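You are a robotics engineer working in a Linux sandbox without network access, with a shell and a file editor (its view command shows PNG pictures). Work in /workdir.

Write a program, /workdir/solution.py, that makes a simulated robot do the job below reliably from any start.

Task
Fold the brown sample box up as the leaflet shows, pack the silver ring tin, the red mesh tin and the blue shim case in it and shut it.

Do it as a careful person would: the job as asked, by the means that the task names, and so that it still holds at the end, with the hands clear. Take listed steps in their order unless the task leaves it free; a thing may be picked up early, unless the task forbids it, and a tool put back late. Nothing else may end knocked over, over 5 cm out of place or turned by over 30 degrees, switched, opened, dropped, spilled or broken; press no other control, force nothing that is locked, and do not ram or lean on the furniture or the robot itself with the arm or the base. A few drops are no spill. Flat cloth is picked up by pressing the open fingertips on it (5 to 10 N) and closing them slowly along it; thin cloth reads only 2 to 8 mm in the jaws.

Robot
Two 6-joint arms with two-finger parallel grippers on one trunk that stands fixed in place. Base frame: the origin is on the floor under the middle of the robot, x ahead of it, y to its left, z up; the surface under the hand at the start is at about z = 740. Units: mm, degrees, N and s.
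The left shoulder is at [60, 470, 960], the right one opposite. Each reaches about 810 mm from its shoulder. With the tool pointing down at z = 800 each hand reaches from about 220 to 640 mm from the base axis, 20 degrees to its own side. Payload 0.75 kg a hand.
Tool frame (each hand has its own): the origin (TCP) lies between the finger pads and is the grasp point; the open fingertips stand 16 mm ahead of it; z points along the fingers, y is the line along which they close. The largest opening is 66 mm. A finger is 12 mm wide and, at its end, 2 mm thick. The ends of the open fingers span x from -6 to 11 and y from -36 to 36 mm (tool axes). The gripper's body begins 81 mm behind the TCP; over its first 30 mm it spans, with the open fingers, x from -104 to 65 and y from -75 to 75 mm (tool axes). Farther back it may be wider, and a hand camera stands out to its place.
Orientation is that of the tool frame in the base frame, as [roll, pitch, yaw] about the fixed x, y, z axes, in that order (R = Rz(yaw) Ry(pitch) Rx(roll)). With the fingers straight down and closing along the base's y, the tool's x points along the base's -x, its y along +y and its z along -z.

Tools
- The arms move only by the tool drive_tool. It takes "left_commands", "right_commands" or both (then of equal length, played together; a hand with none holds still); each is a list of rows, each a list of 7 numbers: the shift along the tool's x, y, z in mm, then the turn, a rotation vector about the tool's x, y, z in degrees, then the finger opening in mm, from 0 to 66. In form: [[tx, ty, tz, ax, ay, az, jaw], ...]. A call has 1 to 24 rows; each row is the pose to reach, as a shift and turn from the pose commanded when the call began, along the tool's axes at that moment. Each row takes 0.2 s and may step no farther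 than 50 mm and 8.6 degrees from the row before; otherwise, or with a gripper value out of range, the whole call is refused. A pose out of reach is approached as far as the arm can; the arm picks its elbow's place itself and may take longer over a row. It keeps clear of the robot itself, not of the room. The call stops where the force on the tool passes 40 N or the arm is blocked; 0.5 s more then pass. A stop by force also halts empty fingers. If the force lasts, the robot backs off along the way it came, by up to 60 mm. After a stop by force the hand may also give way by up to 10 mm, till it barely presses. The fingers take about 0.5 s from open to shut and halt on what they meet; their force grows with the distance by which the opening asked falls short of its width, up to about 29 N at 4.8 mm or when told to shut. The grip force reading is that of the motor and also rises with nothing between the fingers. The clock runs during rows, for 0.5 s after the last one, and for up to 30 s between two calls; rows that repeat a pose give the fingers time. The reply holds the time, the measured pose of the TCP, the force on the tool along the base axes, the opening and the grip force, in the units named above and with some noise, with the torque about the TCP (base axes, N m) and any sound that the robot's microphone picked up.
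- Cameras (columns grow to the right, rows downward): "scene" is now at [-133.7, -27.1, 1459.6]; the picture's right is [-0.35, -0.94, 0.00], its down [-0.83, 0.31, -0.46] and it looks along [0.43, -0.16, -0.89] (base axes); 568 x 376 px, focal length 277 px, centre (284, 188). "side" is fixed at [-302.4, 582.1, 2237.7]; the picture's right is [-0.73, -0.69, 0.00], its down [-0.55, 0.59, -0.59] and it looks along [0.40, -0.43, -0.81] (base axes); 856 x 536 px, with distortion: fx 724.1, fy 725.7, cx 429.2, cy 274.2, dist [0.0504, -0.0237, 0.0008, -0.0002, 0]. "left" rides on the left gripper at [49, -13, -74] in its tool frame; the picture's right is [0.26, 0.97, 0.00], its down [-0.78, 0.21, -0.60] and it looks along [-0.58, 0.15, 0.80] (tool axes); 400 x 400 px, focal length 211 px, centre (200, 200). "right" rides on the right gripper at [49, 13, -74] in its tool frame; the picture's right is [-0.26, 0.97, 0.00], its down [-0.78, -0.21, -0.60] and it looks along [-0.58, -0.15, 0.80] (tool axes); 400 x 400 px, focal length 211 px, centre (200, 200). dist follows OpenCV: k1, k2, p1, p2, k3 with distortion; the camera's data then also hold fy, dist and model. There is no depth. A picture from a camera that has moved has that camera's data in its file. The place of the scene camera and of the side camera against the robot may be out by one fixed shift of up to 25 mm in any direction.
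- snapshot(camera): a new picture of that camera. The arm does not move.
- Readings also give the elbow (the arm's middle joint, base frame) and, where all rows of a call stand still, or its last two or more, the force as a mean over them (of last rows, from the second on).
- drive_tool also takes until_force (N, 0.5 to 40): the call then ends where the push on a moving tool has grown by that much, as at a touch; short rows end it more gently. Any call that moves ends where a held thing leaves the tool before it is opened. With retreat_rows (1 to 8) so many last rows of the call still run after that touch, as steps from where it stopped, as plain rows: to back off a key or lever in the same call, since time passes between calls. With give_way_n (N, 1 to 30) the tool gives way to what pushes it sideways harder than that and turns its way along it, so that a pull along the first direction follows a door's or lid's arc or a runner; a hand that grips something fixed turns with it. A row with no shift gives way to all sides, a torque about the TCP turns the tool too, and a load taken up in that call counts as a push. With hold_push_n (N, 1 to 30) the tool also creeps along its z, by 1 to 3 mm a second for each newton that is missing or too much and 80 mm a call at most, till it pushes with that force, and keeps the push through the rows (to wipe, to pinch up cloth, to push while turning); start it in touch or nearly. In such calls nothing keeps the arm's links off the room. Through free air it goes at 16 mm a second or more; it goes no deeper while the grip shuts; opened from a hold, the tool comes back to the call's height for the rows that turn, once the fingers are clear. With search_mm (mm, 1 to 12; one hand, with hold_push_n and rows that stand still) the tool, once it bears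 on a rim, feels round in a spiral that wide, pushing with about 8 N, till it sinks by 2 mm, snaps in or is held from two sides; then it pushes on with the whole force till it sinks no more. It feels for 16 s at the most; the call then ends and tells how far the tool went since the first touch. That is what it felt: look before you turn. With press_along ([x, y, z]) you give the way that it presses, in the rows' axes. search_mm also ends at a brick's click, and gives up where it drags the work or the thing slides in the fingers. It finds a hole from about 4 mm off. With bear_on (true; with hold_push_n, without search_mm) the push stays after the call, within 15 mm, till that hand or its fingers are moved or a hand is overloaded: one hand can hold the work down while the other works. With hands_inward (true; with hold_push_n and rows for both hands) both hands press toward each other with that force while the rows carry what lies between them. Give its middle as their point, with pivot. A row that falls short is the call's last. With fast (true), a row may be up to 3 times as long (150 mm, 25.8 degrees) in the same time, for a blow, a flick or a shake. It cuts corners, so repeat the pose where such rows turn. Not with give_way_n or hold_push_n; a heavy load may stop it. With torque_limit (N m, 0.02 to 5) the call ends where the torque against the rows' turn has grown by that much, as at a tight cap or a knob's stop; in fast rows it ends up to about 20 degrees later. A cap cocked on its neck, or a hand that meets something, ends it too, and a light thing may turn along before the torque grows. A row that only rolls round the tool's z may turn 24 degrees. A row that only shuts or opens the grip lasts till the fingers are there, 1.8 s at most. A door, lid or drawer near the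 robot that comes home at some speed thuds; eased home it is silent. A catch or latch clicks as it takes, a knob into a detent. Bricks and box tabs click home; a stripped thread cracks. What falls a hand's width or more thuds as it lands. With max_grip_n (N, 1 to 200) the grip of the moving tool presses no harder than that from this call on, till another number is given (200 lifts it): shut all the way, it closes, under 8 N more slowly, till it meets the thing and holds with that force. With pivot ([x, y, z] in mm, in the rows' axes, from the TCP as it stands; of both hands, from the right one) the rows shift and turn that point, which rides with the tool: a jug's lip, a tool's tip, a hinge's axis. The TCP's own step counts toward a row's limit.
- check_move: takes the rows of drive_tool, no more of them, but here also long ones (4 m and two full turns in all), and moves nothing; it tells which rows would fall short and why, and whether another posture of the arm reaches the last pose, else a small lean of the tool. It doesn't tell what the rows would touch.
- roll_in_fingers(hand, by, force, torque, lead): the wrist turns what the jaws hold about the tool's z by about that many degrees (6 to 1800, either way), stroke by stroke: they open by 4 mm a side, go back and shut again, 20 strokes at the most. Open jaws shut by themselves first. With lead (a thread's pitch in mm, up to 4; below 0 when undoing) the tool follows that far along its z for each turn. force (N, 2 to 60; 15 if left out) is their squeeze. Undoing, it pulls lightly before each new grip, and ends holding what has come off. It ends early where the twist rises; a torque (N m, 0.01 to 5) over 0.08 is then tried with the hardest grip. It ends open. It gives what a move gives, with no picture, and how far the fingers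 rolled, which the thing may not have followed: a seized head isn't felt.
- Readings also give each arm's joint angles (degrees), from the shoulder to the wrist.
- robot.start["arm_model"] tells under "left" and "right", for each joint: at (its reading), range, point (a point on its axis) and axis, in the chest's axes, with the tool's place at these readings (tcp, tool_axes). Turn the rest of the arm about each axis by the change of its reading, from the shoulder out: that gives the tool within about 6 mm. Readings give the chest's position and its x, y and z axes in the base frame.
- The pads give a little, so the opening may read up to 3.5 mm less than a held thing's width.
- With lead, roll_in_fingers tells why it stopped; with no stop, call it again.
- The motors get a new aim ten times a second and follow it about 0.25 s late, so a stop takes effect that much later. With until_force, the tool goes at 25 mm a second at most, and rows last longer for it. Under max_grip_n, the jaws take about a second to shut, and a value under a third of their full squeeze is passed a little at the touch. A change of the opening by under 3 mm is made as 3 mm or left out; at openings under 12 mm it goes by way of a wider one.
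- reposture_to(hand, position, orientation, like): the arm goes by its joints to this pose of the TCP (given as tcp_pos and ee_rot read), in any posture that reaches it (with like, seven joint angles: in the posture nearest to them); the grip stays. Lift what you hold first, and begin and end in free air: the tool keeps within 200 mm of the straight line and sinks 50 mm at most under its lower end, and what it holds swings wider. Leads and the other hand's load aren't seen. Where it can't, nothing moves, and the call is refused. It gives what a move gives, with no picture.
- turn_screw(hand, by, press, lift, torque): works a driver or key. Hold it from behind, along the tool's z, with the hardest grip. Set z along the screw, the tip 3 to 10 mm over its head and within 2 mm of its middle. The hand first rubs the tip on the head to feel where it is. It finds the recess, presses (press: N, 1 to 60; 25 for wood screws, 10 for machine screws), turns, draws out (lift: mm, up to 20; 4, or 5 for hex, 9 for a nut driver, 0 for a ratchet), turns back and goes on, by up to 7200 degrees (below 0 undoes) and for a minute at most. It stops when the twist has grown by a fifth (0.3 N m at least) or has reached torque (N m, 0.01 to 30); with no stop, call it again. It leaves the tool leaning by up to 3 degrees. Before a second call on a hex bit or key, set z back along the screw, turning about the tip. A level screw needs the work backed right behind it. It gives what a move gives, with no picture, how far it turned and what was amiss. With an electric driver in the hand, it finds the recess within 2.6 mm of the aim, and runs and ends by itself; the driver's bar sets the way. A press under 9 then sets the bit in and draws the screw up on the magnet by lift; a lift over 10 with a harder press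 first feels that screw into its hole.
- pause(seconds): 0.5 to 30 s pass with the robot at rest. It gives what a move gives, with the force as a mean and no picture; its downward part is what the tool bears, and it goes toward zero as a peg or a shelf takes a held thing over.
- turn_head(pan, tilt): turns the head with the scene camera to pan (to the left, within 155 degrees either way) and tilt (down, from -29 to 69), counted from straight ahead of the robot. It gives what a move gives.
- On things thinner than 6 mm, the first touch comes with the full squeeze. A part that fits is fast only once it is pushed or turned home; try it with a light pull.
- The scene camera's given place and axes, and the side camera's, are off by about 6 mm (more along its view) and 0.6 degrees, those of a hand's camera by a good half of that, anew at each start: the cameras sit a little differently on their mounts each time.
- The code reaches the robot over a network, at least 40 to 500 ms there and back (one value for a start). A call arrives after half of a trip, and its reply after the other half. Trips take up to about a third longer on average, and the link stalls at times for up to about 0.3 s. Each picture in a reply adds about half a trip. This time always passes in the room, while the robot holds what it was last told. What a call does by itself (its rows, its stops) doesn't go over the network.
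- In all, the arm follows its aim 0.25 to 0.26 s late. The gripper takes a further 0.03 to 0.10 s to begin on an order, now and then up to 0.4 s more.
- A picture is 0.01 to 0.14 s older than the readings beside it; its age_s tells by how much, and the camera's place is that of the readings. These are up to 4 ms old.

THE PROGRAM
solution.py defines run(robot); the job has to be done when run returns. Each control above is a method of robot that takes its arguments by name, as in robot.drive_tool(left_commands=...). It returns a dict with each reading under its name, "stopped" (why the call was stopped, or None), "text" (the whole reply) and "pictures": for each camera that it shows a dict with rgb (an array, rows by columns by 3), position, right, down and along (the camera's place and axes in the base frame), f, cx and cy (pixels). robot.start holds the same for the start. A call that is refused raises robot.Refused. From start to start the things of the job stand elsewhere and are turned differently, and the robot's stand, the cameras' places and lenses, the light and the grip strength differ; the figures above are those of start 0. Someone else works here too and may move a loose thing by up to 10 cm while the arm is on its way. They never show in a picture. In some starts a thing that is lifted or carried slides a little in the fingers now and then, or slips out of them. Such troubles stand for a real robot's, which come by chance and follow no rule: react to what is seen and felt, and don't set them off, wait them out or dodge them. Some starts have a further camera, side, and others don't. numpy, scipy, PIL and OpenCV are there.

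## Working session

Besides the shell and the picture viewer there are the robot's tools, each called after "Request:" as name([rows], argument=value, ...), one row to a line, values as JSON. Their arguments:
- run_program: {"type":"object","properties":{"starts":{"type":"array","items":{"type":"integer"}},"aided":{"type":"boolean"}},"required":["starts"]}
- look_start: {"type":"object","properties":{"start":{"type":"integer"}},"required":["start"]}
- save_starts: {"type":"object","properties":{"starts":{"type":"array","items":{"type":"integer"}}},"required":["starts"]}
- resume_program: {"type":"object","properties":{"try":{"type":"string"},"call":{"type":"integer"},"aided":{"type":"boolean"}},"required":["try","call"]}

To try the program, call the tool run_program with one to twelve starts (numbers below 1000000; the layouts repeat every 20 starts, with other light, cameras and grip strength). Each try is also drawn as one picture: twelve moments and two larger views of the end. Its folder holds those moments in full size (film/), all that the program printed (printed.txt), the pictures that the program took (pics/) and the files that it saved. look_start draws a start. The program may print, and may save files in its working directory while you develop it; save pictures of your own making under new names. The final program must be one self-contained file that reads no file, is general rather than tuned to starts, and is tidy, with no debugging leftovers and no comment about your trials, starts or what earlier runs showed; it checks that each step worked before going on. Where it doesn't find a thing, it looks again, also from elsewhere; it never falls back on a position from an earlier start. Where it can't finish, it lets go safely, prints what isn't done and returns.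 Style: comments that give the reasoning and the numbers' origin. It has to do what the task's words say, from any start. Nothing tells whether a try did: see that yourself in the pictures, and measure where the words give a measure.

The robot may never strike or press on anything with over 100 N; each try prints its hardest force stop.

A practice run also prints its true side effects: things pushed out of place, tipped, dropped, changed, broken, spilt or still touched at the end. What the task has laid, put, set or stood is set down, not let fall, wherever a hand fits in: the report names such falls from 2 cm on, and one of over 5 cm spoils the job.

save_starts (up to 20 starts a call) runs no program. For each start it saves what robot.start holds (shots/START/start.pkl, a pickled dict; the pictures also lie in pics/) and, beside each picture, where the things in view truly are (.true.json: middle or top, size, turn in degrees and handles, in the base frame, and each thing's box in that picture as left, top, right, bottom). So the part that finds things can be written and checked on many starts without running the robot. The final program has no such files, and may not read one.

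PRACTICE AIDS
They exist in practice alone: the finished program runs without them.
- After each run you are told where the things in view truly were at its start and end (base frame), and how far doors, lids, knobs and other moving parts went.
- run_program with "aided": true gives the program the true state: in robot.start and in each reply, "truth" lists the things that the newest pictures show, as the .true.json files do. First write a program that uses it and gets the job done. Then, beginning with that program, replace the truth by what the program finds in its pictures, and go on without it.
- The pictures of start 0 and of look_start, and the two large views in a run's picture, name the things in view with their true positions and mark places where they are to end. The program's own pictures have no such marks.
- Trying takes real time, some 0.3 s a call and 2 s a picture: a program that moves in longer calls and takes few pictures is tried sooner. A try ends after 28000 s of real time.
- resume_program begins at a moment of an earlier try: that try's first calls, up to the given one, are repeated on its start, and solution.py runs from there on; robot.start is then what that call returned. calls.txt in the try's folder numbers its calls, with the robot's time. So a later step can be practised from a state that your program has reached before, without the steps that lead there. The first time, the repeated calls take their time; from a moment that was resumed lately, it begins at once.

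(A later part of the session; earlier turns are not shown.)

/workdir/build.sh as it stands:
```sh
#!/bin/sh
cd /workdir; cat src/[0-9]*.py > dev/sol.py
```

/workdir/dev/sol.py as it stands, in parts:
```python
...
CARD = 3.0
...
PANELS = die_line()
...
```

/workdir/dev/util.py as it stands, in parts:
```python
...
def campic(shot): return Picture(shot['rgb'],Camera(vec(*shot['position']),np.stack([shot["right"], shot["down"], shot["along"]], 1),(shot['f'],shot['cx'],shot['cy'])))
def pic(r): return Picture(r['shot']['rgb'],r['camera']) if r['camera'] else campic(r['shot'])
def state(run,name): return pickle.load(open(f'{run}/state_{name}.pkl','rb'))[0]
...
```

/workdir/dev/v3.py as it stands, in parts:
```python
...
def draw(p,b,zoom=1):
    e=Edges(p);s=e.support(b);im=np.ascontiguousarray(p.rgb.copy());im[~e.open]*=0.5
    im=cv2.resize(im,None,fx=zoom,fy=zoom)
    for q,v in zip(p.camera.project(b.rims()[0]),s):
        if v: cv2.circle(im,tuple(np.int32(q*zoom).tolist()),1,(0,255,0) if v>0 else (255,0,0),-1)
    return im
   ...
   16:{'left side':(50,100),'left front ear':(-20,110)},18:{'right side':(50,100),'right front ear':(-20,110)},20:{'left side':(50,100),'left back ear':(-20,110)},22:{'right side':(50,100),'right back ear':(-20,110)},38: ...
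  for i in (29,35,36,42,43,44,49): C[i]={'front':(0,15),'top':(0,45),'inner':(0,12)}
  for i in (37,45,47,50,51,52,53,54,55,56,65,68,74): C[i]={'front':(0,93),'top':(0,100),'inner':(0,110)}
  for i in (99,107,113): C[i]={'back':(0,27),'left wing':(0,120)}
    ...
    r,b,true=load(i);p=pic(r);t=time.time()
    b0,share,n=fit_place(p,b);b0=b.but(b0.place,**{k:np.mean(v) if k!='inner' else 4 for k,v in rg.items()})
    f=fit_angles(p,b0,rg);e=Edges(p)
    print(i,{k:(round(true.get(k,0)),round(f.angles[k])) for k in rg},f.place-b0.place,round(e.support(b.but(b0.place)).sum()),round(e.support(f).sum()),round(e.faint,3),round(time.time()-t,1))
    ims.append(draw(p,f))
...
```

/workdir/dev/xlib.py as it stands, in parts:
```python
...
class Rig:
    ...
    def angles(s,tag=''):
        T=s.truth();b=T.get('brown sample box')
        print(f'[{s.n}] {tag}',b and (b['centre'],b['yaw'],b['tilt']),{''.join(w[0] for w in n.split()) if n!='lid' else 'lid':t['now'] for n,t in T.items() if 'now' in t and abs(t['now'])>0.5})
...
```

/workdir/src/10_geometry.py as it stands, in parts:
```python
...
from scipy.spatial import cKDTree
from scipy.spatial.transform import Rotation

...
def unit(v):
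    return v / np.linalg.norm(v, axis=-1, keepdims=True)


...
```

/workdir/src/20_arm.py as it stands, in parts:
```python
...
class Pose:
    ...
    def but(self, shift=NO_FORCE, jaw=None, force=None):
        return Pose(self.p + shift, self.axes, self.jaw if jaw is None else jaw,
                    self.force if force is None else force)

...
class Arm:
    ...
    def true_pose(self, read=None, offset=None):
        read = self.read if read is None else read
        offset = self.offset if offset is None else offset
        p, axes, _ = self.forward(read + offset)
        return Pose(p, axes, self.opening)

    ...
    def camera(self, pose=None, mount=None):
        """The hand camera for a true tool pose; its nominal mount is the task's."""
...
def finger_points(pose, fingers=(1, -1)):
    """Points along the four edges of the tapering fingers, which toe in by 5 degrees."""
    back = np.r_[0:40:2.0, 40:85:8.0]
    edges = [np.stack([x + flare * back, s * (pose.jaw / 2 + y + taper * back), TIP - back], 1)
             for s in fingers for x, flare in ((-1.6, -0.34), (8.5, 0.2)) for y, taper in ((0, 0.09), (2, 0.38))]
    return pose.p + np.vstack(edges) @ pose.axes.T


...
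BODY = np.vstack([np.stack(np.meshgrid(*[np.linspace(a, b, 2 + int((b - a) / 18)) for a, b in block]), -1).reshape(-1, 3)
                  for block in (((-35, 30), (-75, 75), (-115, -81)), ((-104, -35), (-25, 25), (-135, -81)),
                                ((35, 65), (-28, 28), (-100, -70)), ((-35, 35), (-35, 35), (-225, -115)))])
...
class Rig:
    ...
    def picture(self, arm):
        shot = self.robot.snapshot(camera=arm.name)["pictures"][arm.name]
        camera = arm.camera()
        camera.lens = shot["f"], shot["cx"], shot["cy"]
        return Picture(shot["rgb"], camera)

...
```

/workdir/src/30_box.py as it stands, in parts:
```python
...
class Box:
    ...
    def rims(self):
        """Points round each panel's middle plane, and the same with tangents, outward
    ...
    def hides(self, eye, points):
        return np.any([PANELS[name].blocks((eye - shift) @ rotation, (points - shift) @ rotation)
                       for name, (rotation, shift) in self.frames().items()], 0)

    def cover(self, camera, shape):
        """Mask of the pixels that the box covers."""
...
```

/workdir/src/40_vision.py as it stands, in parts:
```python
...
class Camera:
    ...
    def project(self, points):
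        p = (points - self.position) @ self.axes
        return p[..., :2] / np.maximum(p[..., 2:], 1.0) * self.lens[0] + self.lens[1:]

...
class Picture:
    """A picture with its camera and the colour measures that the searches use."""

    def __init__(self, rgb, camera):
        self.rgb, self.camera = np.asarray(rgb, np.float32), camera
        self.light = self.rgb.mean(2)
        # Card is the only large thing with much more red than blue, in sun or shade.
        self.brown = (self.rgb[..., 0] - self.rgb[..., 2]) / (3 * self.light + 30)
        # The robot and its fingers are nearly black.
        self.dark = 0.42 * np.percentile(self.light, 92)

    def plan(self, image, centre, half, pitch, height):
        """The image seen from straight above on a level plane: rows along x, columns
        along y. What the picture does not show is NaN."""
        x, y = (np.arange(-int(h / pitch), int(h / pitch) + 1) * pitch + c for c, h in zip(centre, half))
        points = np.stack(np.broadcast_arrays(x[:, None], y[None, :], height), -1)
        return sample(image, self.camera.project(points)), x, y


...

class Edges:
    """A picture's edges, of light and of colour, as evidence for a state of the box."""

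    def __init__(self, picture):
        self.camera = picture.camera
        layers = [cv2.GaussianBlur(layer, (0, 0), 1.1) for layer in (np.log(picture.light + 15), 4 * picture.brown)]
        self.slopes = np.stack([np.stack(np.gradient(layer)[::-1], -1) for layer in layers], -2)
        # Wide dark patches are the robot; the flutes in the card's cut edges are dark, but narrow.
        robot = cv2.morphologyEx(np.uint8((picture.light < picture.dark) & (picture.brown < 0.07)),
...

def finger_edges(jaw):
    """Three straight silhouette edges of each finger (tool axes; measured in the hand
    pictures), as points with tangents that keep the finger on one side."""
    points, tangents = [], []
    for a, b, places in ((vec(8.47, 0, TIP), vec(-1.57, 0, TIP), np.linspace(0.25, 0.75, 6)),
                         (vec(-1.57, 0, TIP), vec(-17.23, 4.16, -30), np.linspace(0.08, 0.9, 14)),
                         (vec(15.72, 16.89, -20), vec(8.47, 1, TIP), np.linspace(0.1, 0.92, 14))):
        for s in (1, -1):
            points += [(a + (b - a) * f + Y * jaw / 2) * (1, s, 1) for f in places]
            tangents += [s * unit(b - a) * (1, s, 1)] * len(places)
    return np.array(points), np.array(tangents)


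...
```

View /workdir/pics/m1.png

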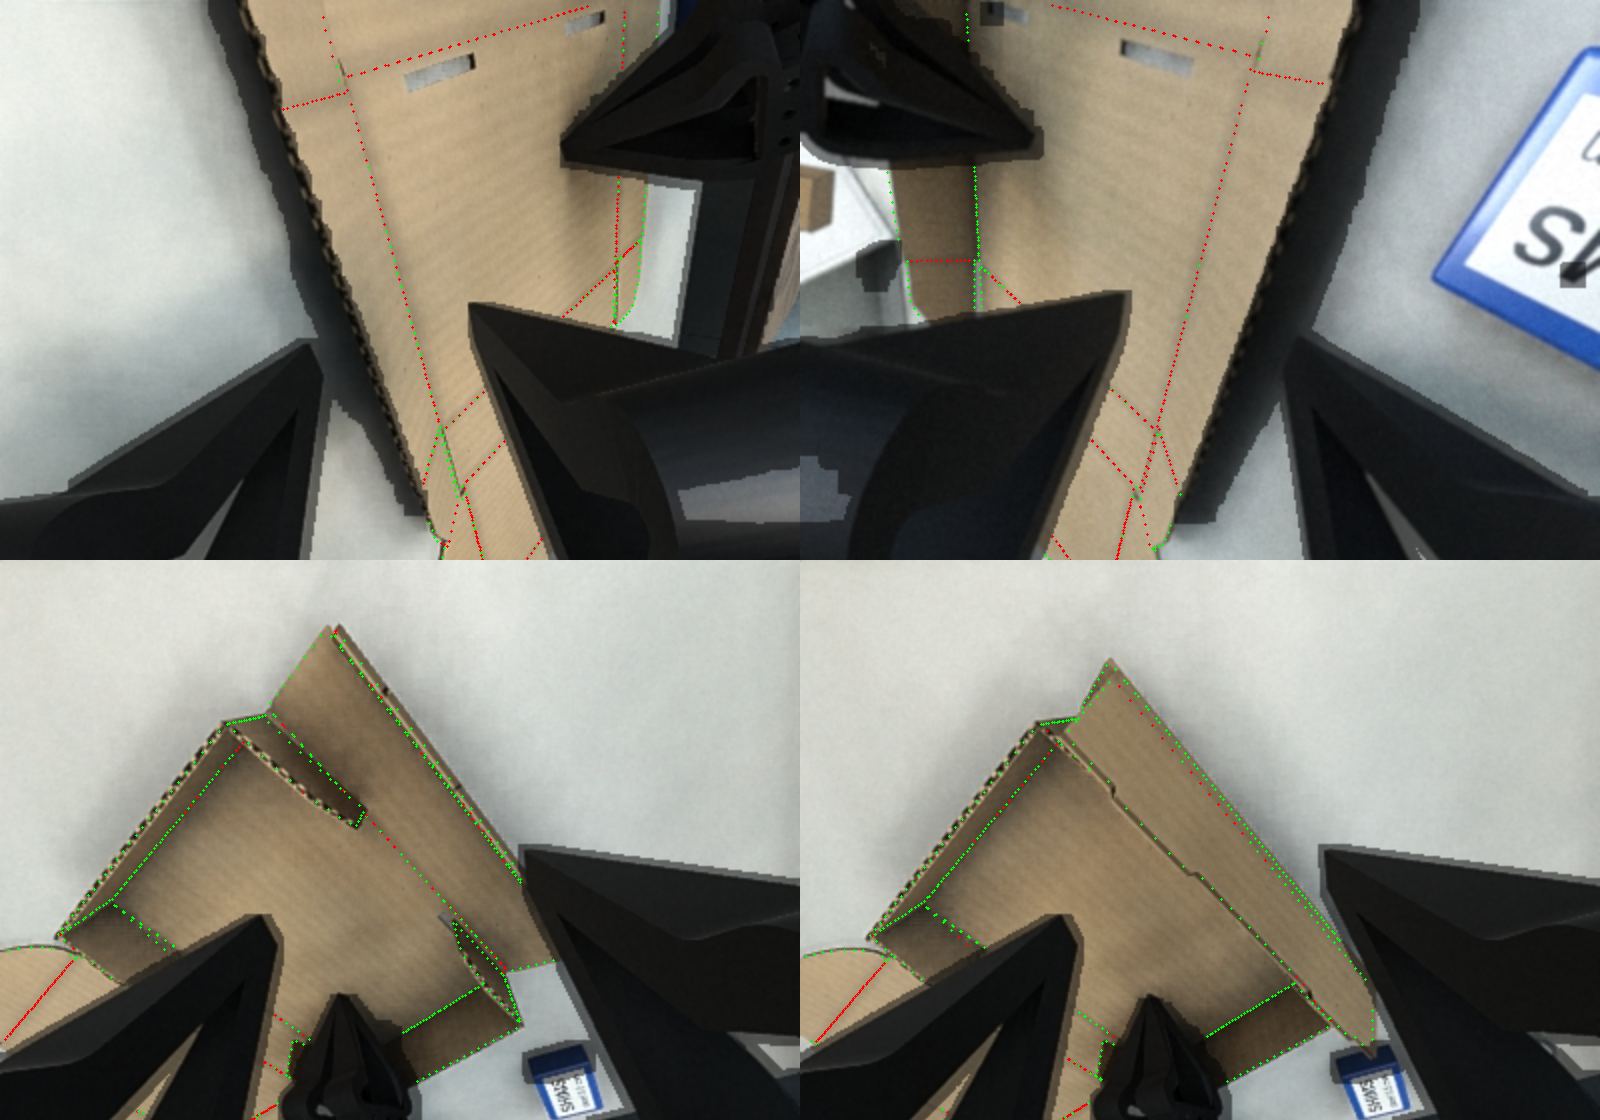

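```bash
cd /workdir && python3 - <<'E'
s=open('src/40_vision.py').read()
a=s.index('class Edges:');b=s.index('def finger_edges(jaw):')
s=s[:a]+'''class Evidence:
    """What a hand's picture says for or against a state of the box: its edges, of light
    and of colour, and where it shows card. `box` need be only roughly right."""

    def __init__(self, picture, box):
        self.camera, self.size = picture.camera, picture.light.shape[0]
        layers = [cv2.GaussianBlur(layer, (0, 0), 1.1) for layer in (np.log(picture.light + 15), 4 * picture.brown)]
        self.slopes = np.stack([np.stack(np.gradient(layer)[::-1], -1) for layer in layers], -2)
        self.open = ~picture.robot()
        self.faint = 0.02 + 1.5 * np.median(np.linalg.norm(self.slopes[self.open], axis=(1, 2)))
        covered, bright = box.cover(self.camera, self.open.shape) > 0, picture.light > 1.5 * picture.dark
        card = np.percentile(picture.brown[covered & self.open], 70) if (covered & self.open).any() else 0.15
        bench = np.percentile(picture.brown[bright], 15)
        self.card = np.clip((picture.brown - bench) / max(card - bench, 0.08) * 4 - 2, -1, 1) * self.open

    def edges(self, box):
        """For each rim point of the box: how far the picture speaks for it (to 0.65) or
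        against it (to -0.35); 0 if it is not in view."""
        points, tangents, outward, normal = box.rims()
        across = np.cross(unit(points - self.camera.position), tangents)
        # Of the card's two faces, the one that shows farther out makes the contour.
        face = np.sign((across * outward).sum(1) * (across * normal).sum(1))
        pixels, normals = self.camera.normals(points + 0.4 * CARD * face[:, None] * normal, tangents)
        column, row = np.clip(pixels, 0, self.size - 1).astype(int).T
        depth = self.camera.depth(points)
        seen = (depth > 25) & (np.abs(pixels - self.size / 2).max(1) < self.size / 2 - 3) & self.open[row, column]
        seen[seen] = ~box.hides(self.camera.position, points[seen])
        slopes = self.slopes[row[seen], column[seen]]
        along = (np.einsum("nij,nj->ni", slopes, normals[seen]) ** 2).sum(1)
        strength = along / (0.6 * along + 0.4 * (slopes ** 2).sum((1, 2)) + self.faint ** 2)
        # Rim points that fall together in the picture share the credit for an edge.
        crowd = np.exp(-cdist(pixels[seen], pixels[seen], "sqeuclidean") / 18).sum(1)
        score = np.zeros(len(points))
        score[seen] = (strength - 0.35) * 1.5 / crowd
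        return score

    def support(self, box):
        return self.edges(box).sum() + 0.03 * self.card[box.cover(self.camera, self.open.shape) > 0].sum()

    def best(self, boxes):
        return max(boxes, key=self.support)


def fit_angles(picture, box, ranges):
    """The angles of some creases, each sought within its (low, high), with the box's place
    refined along with them. Creases in a chain are tried in every combination."""
    evidence = Evidence(picture, box)
    for name, (low, high) in ranges.items():
        for child in (other for other in ranges if PANELS[other].parent == name):
            box = evidence.best(box.but(**{name: a, child: b}) for a in np.arange(low, high + 1, 5.0)
                                for b in np.arange(ranges[child][0], ranges[child][1] + 1, 6.0))
        box = evidence.best(box.but(**{name: a}) for a in np.arange(low, high + 1, 2.5))
    for step in (1.5, 1, 0.6):
        for way in np.diag((1, 1, 0.4)):
            box = evidence.best(box.but(box.place + d * step * way) for d in (0, -1, 1))
        for name, limits in ranges.items():
            box = evidence.best(box.but(**{name: np.clip(box.angles[name] + d * step, *limits)})
                                for d in (0, -1, 1, -2, 2))
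    return box


'''+s[b:]
s=s.replace('''    def __init__(self, rgb, camera):
        self.rgb, self.camera = np.asarray(rgb, np.float32), camera
''','''    def __init__(self, rgb, camera, hands=()):
        self.rgb, self.camera, self.hands = np.asarray(rgb, np.float32), camera, hands
''')
s=s.replace('''    def plan(self, image, centre, half, pitch, height):''','''    def robot(self):
        """Mask of the dark pixels where the hands should show; shadows can be as dark."""
        near = np.zeros(self.light.shape, np.uint8)
        for hand in self.hands:
            for part in (finger_points(hand, [1]), finger_points(hand, [-1]), hand.p + BODY @ hand.axes.T):
                part = part[self.camera.depth(part) > 12]
                if len(part) > 2:
                    cv2.fillConvexPoly(near, cv2.convexHull(np.int32(self.camera.project(part))), 1)
        dark = cv2.dilate(near, np.ones((21, 21))) * (self.light < self.dark)
        return cv2.dilate(dark, np.ones((7, 7))) > 0

    def plan(self, image, centre, half, pitch, height):''')
open('src/40_vision.py','w').write(s)
s=open('src/10_geometry.py').read()
s=s.replace("from scipy.spatial.transform","from scipy.spatial.distance import cdist\nfrom scipy.spatial.transform")
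open('src/10_geometry.py','w').write(s)
s=open('src/20_arm.py').read()
s=s.replace('return Picture(shot["rgb"], camera)','return Picture(shot["rgb"], camera, [each.true_pose() for each in self.arms])')
open('src/20_arm.py','w').write(s)
s=open('dev/util.py').read()
s=s.replace("Picture(r['shot']['rgb'],r['camera'])","Picture(r['shot']['rgb'],r['camera'],r.get('hands',()))")
open('dev/util.py','w').write(s)
s=open('dev/v3.py').read()
s=s.replace("e=Edges(p);s=e.support(b)","e=Evidence(p,b);s=e.edges(b)").replace("e=Edges(p)","e=Evidence(p,b0)").replace("e.support(b.but(b0.place)).sum()","e.support(b.but(f.place))").replace("e.support(f).sum()","e.support(f)")
s=s.replace("C[i]={'front':(0,15),'top':(0,45),'inner':(0,12)}","C[i]={'front':(0,15),'top':(0,45)}").replace("for i in (37,45,47,50,51,52,53,54,55,56,65,68,74): C[i]={'front':(0,93),'top':(0,100),'inner':(0,110)}","for i in (37,45,47,50,51,52,53,54): C[i]={'front':(0,70),'top':(0,90)}\n  for i in (55,56,65,68,74): C[i]={'front':(40,90),'top':(46,100),'inner':(0,110)}")
s=s.replace("if k!='inner' else 4 ","")
open('dev/v3.py','w').write(s)
E
./build.sh; python3 dev/v3.py
```

```text
2 {'right side': (29, 29)} [-0.1  1.5 -0.4] 983 983 0.031 0.5
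0 {'right side': (12, 12)} [-1.1  0.   0. ] 1475 1478 0.03 0.4
1 {'right side': (9, 12)} [-1.5  0.   0. ] 1836 1840 0.031 0.5
5 {'left side': (28, 31)} [1.5 0.  0. ] 1016 1049 0.035 0.5
3 {'right side': (85, 84)} [-1.5  0.   0. ] 1221 1225 0.03 0.9
6 {'left side': (85, 85)} [0.5 0.  0. ] 1229 1231 0.034 0.8
8 {'left side': (85, 85), 'left front ear': (2, 1)} [1.5 0.  0. ] 898 899 0.032 2.3
10 {'right side': (85, 85), 'right front ear': (17, 17)} [0. 0. 0.] 765 765 0.027 2.0
12 {'left side': (85, 86), 'left back ear': (80, 78)} [0. 0. 0.] 1242 1246 0.033 2.8
14 {'right side': (85, 86), 'right back ear': (72, 70)} [-1.5  0.   0. ] 1410 1417 0.031 2.8
16 {'left side': (77, 78), 'left front ear': (88, 88)} [0.6 0.  0. ] 1032 1033 0.033 2.5
18 {'right side': (75, 75), 'right front ear': (83, 83)} [ 0.6   0.   -0.24] 1022 1022 0.03 2.4
20 {'left side': (74, 75), 'left back ear': (84, 84)} [ 0.    0.   -0.24] 1327 1331 0.033 2.8
22 {'right side': (76, 76), 'right back ear': (84, 83)} [0. 0. 0.] 1454 1459 0.031 2.7
38 {'left side': (86, 85)} [0.6  0.   0.24] 1410 1410 0.033 0.5
39 {'right side': (85, 87)} [0.6 0.  0. ] 1425 1430 0.03 0.8
29 {'front': (0, 0), 'top': (0, 1)} [0. 1. 0.] 1317 1318 0.029 0.6
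35 {'front': (0, 0), 'top': (7, 8)} [0. 0. 0.] 1323 1325 0.028 0.6
36 {'front': (8, 10), 'top': (9, 8)} [0. 1. 0.] 1295 1297 0.029 0.4
42 {'front': (0, 1), 'top': (3, 4)} [0.  1.5 0. ] 1300 1302 0.029 0.5
43 {'front': (2, 0), 'top': (8, 14)} [0. 0. 0.] 1290 1293 0.029 0.6
44 {'front': (9, 10), 'top': (9, 8)} [0.  1.5 0. ] 1271 1273 0.029 0.6
49 {'front': (1, 2), 'top': (21, 21)} [ 0.    0.   -0.24] 1248 1253 0.029 0.5
37 {'front': (66, 66), 'top': (27, 25)} [0. 0. 0.] 908 913 0.028 2.8
45 {'front': (42, 42), 'top': (10, 10)} [0.  0.6 0. ] 1095 1097 0.029 2.8
47 {'front': (0, 0), 'top': (11, 37)} [0.   3.1  1.24] 844 896 0.029 2.6
50 {'front': (25, 12), 'top': (54, 74)} [0. 0. 0.] 920 925 0.029 2.6
51 {'front': (9, 2), 'top': (64, 70)} [ 1.5  0.  -0.2] 1006 1020 0.029 2.7
52 {'front': (14, 15), 'top': (84, 81)} [ 0.6  0.  -0.4] 946 946 0.029 2.5
53 {'front': (54, 55), 'top': (52, 50)} [ 0.    0.   -0.24] 829 833 0.028 2.6
54 {'front': (52, 50), 'top': (53, 52)} [0.  0.  0.2] 850 850 0.028 2.5
55 {'front': (52, 52), 'top': (57, 46), 'inner': (32, 47)} [0. 0. 0.] 827 827 0.028 3.3
56 {'front': (52, 52), 'top': (57, 65), 'inner': (31, 20)} [0. 0. 0.] 876 877 0.028 3.1
65 {'front': (90, 89), 'top': (70, 62), 'inner': (107, 105)} [0.   0.   0.24] 733 737 0.027 3.3
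68 {'front': (89, 40), 'top': (70, 46), 'inner': (62, 0)} [-0.9 -0.6  0. ] 981 981 0.028 2.4
74 {'front': (89, 89), 'top': (91, 89), 'inner': (88, 86)} [-0.9  0.   0.2] 732 733 0.027 3.3
99 {'back': (16, 15), 'left wing': (100, 99)} [ 1.  -0.6  0. ] 939 960 0.03 0.8
107 {'back': (12, 12), 'left wing': (103, 103)} [-0.6  0.   0. ] 967 968 0.031 0.9
113 {'back': (13, 12), 'left wing': (89, 88)} [0. 0. 0.] 961 966 0.031 0.9
104 {'back': (18, 18), 'right wing': (103, 104)} [-0.6  1.   0. ] 1107 1116 0.03 0.6
111 {'back': (14, 14), 'right wing': (103, 102)} [-1.  0.  0.] 1031 1031 0.03 0.8
117 {'back': (14, 14), 'right wing': (96, 92)} [-0.9 -0.6  0. ] 1103 1100 0.03 0.8
108 {'back': (13, 14), 'flap': (103, 99)} [0.  0.5 0. ] 864 866 0.032 0.7
114 {'back': (13, 15), 'flap': (78, 74)} [2.1 0.9 0. ] 876 891 0.032 0.8
112 {'back': (44, 40), 'lid': (0, 6)} [0.5 1.  0. ] 1766 1775 0.038 1.6
118 {'back': (46, 38), 'lid': (0, 12)} [ 1.5   0.   -0.24] 1787 1792 0.038 1.8
```

View /workdir/pics/m1.png

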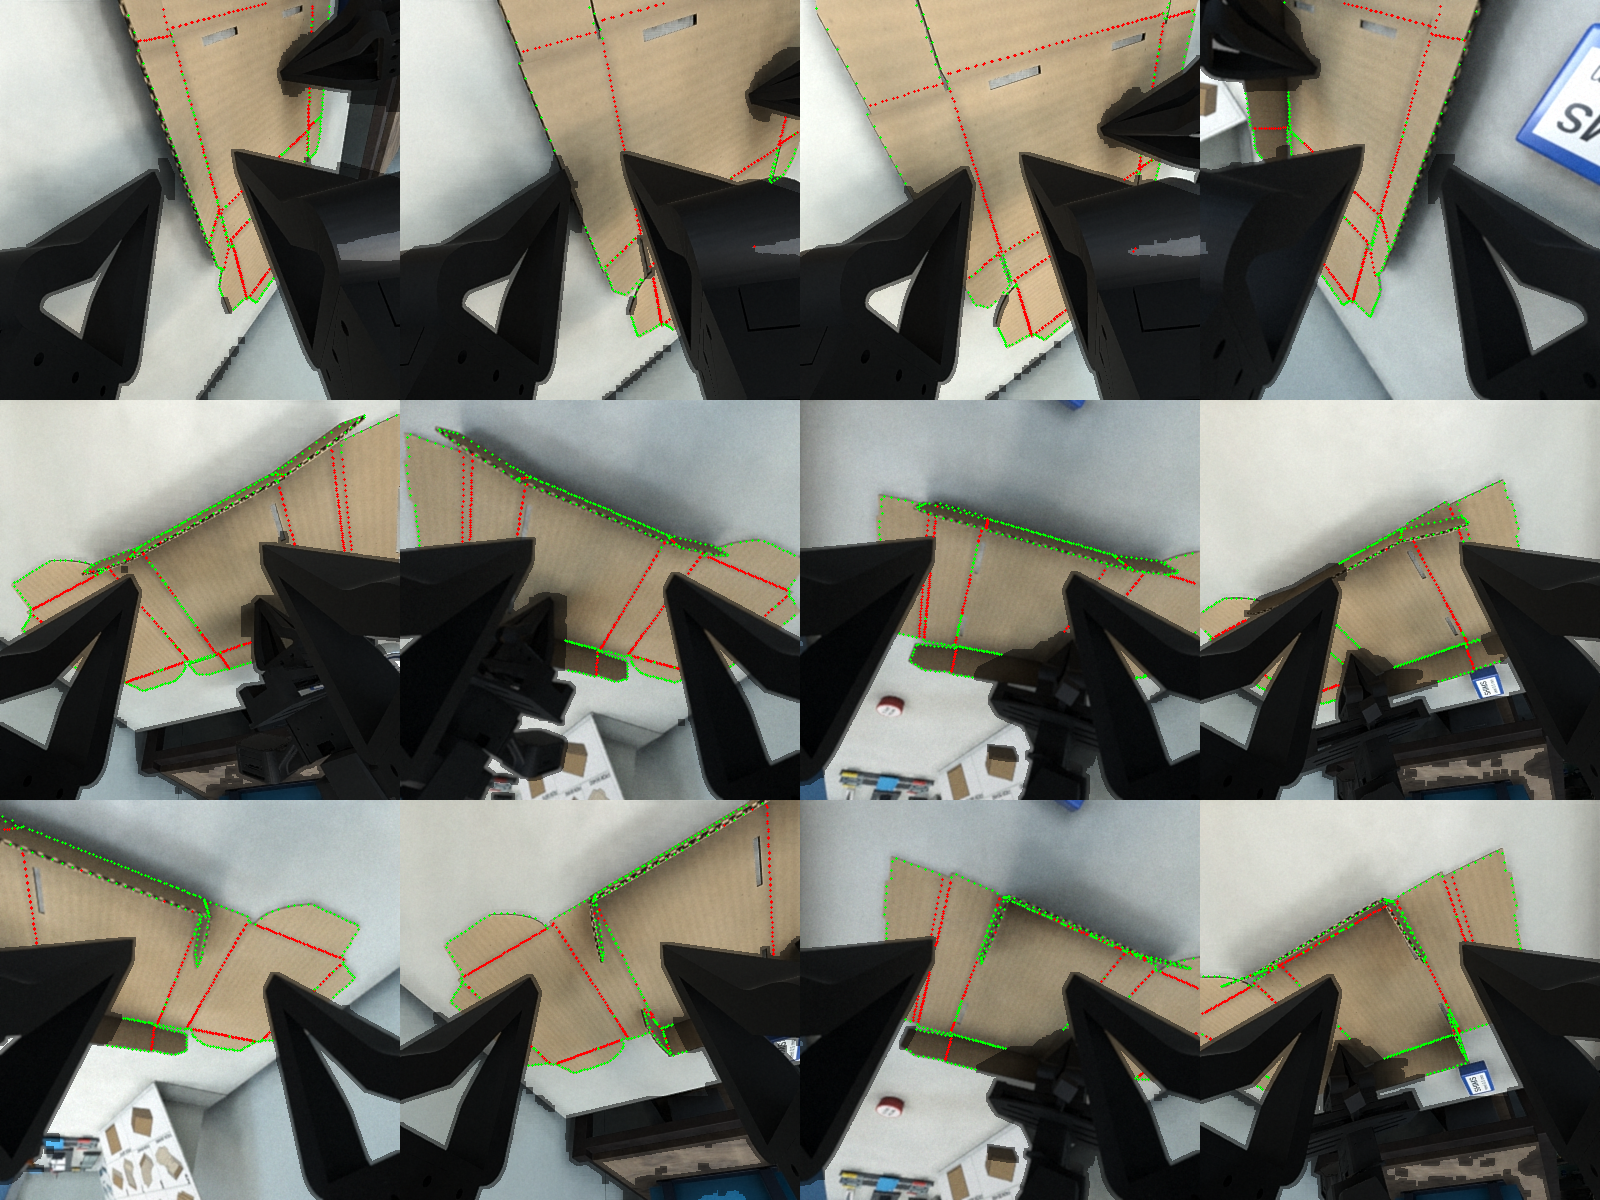

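```bash
cd /workdir && wc -l src/*.py dev/*.py && cat build.sh lg.sh
```

```text
    95 src/10_geometry.py
   298 src/20_arm.py
   155 src/30_box.py
   292 src/40_vision.py
    90 src/50_items.py
   144 src/60_job.py
   181 src/62_items.py
    85 src/64_hold.py
   282 src/66_fold.py
   225 src/68_lid.py
    87 dev/ba.py
    50 dev/dry.py
    50 dev/fing.py
    79 dev/harness.py
    13 dev/kin1.py
    31 dev/kin2.py
    58 dev/outline.py
    20 dev/sag.py
  1847 dev/sol.py
    15 dev/t1.py
     5 dev/t10.py
     8 dev/t10v.py
    21 dev/t11.py
    17 dev/t12.py
     4 dev/t13.py
     7 dev/t14.py
    23 dev/t15.py
     8 dev/t16.py
     9 dev/t17.py
    12 dev/t18.py
    15 dev/t19.py
    12 dev/t2.py
    17 dev/t3.py
    24 dev/t4.py
    35 dev/t5.py
    10 dev/t6.py
     9 dev/t7.py
    10 dev/t8.py
    16 dev/t9.py
    20 dev/util.py
    11 dev/v1.py
     4 dev/v2.py
    31 dev/v3.py
     5 dev/v4.py
   166 dev/xlib.py
  4596 total
#!/bin/sh
cd /workdir; cat src/[0-9]*.py > dev/sol.py
#!/bin/sh
# usage: lg.sh [sed-delete-pattern of angle tags]
f=$(ls -d /workdir/runs/* | tail -1)/log.txt
if [ -n "$1" ]; then sed -E "s/ ($1)=[-0-9?]*//g" $f; else cat $f; fi | cut -c1-220
```

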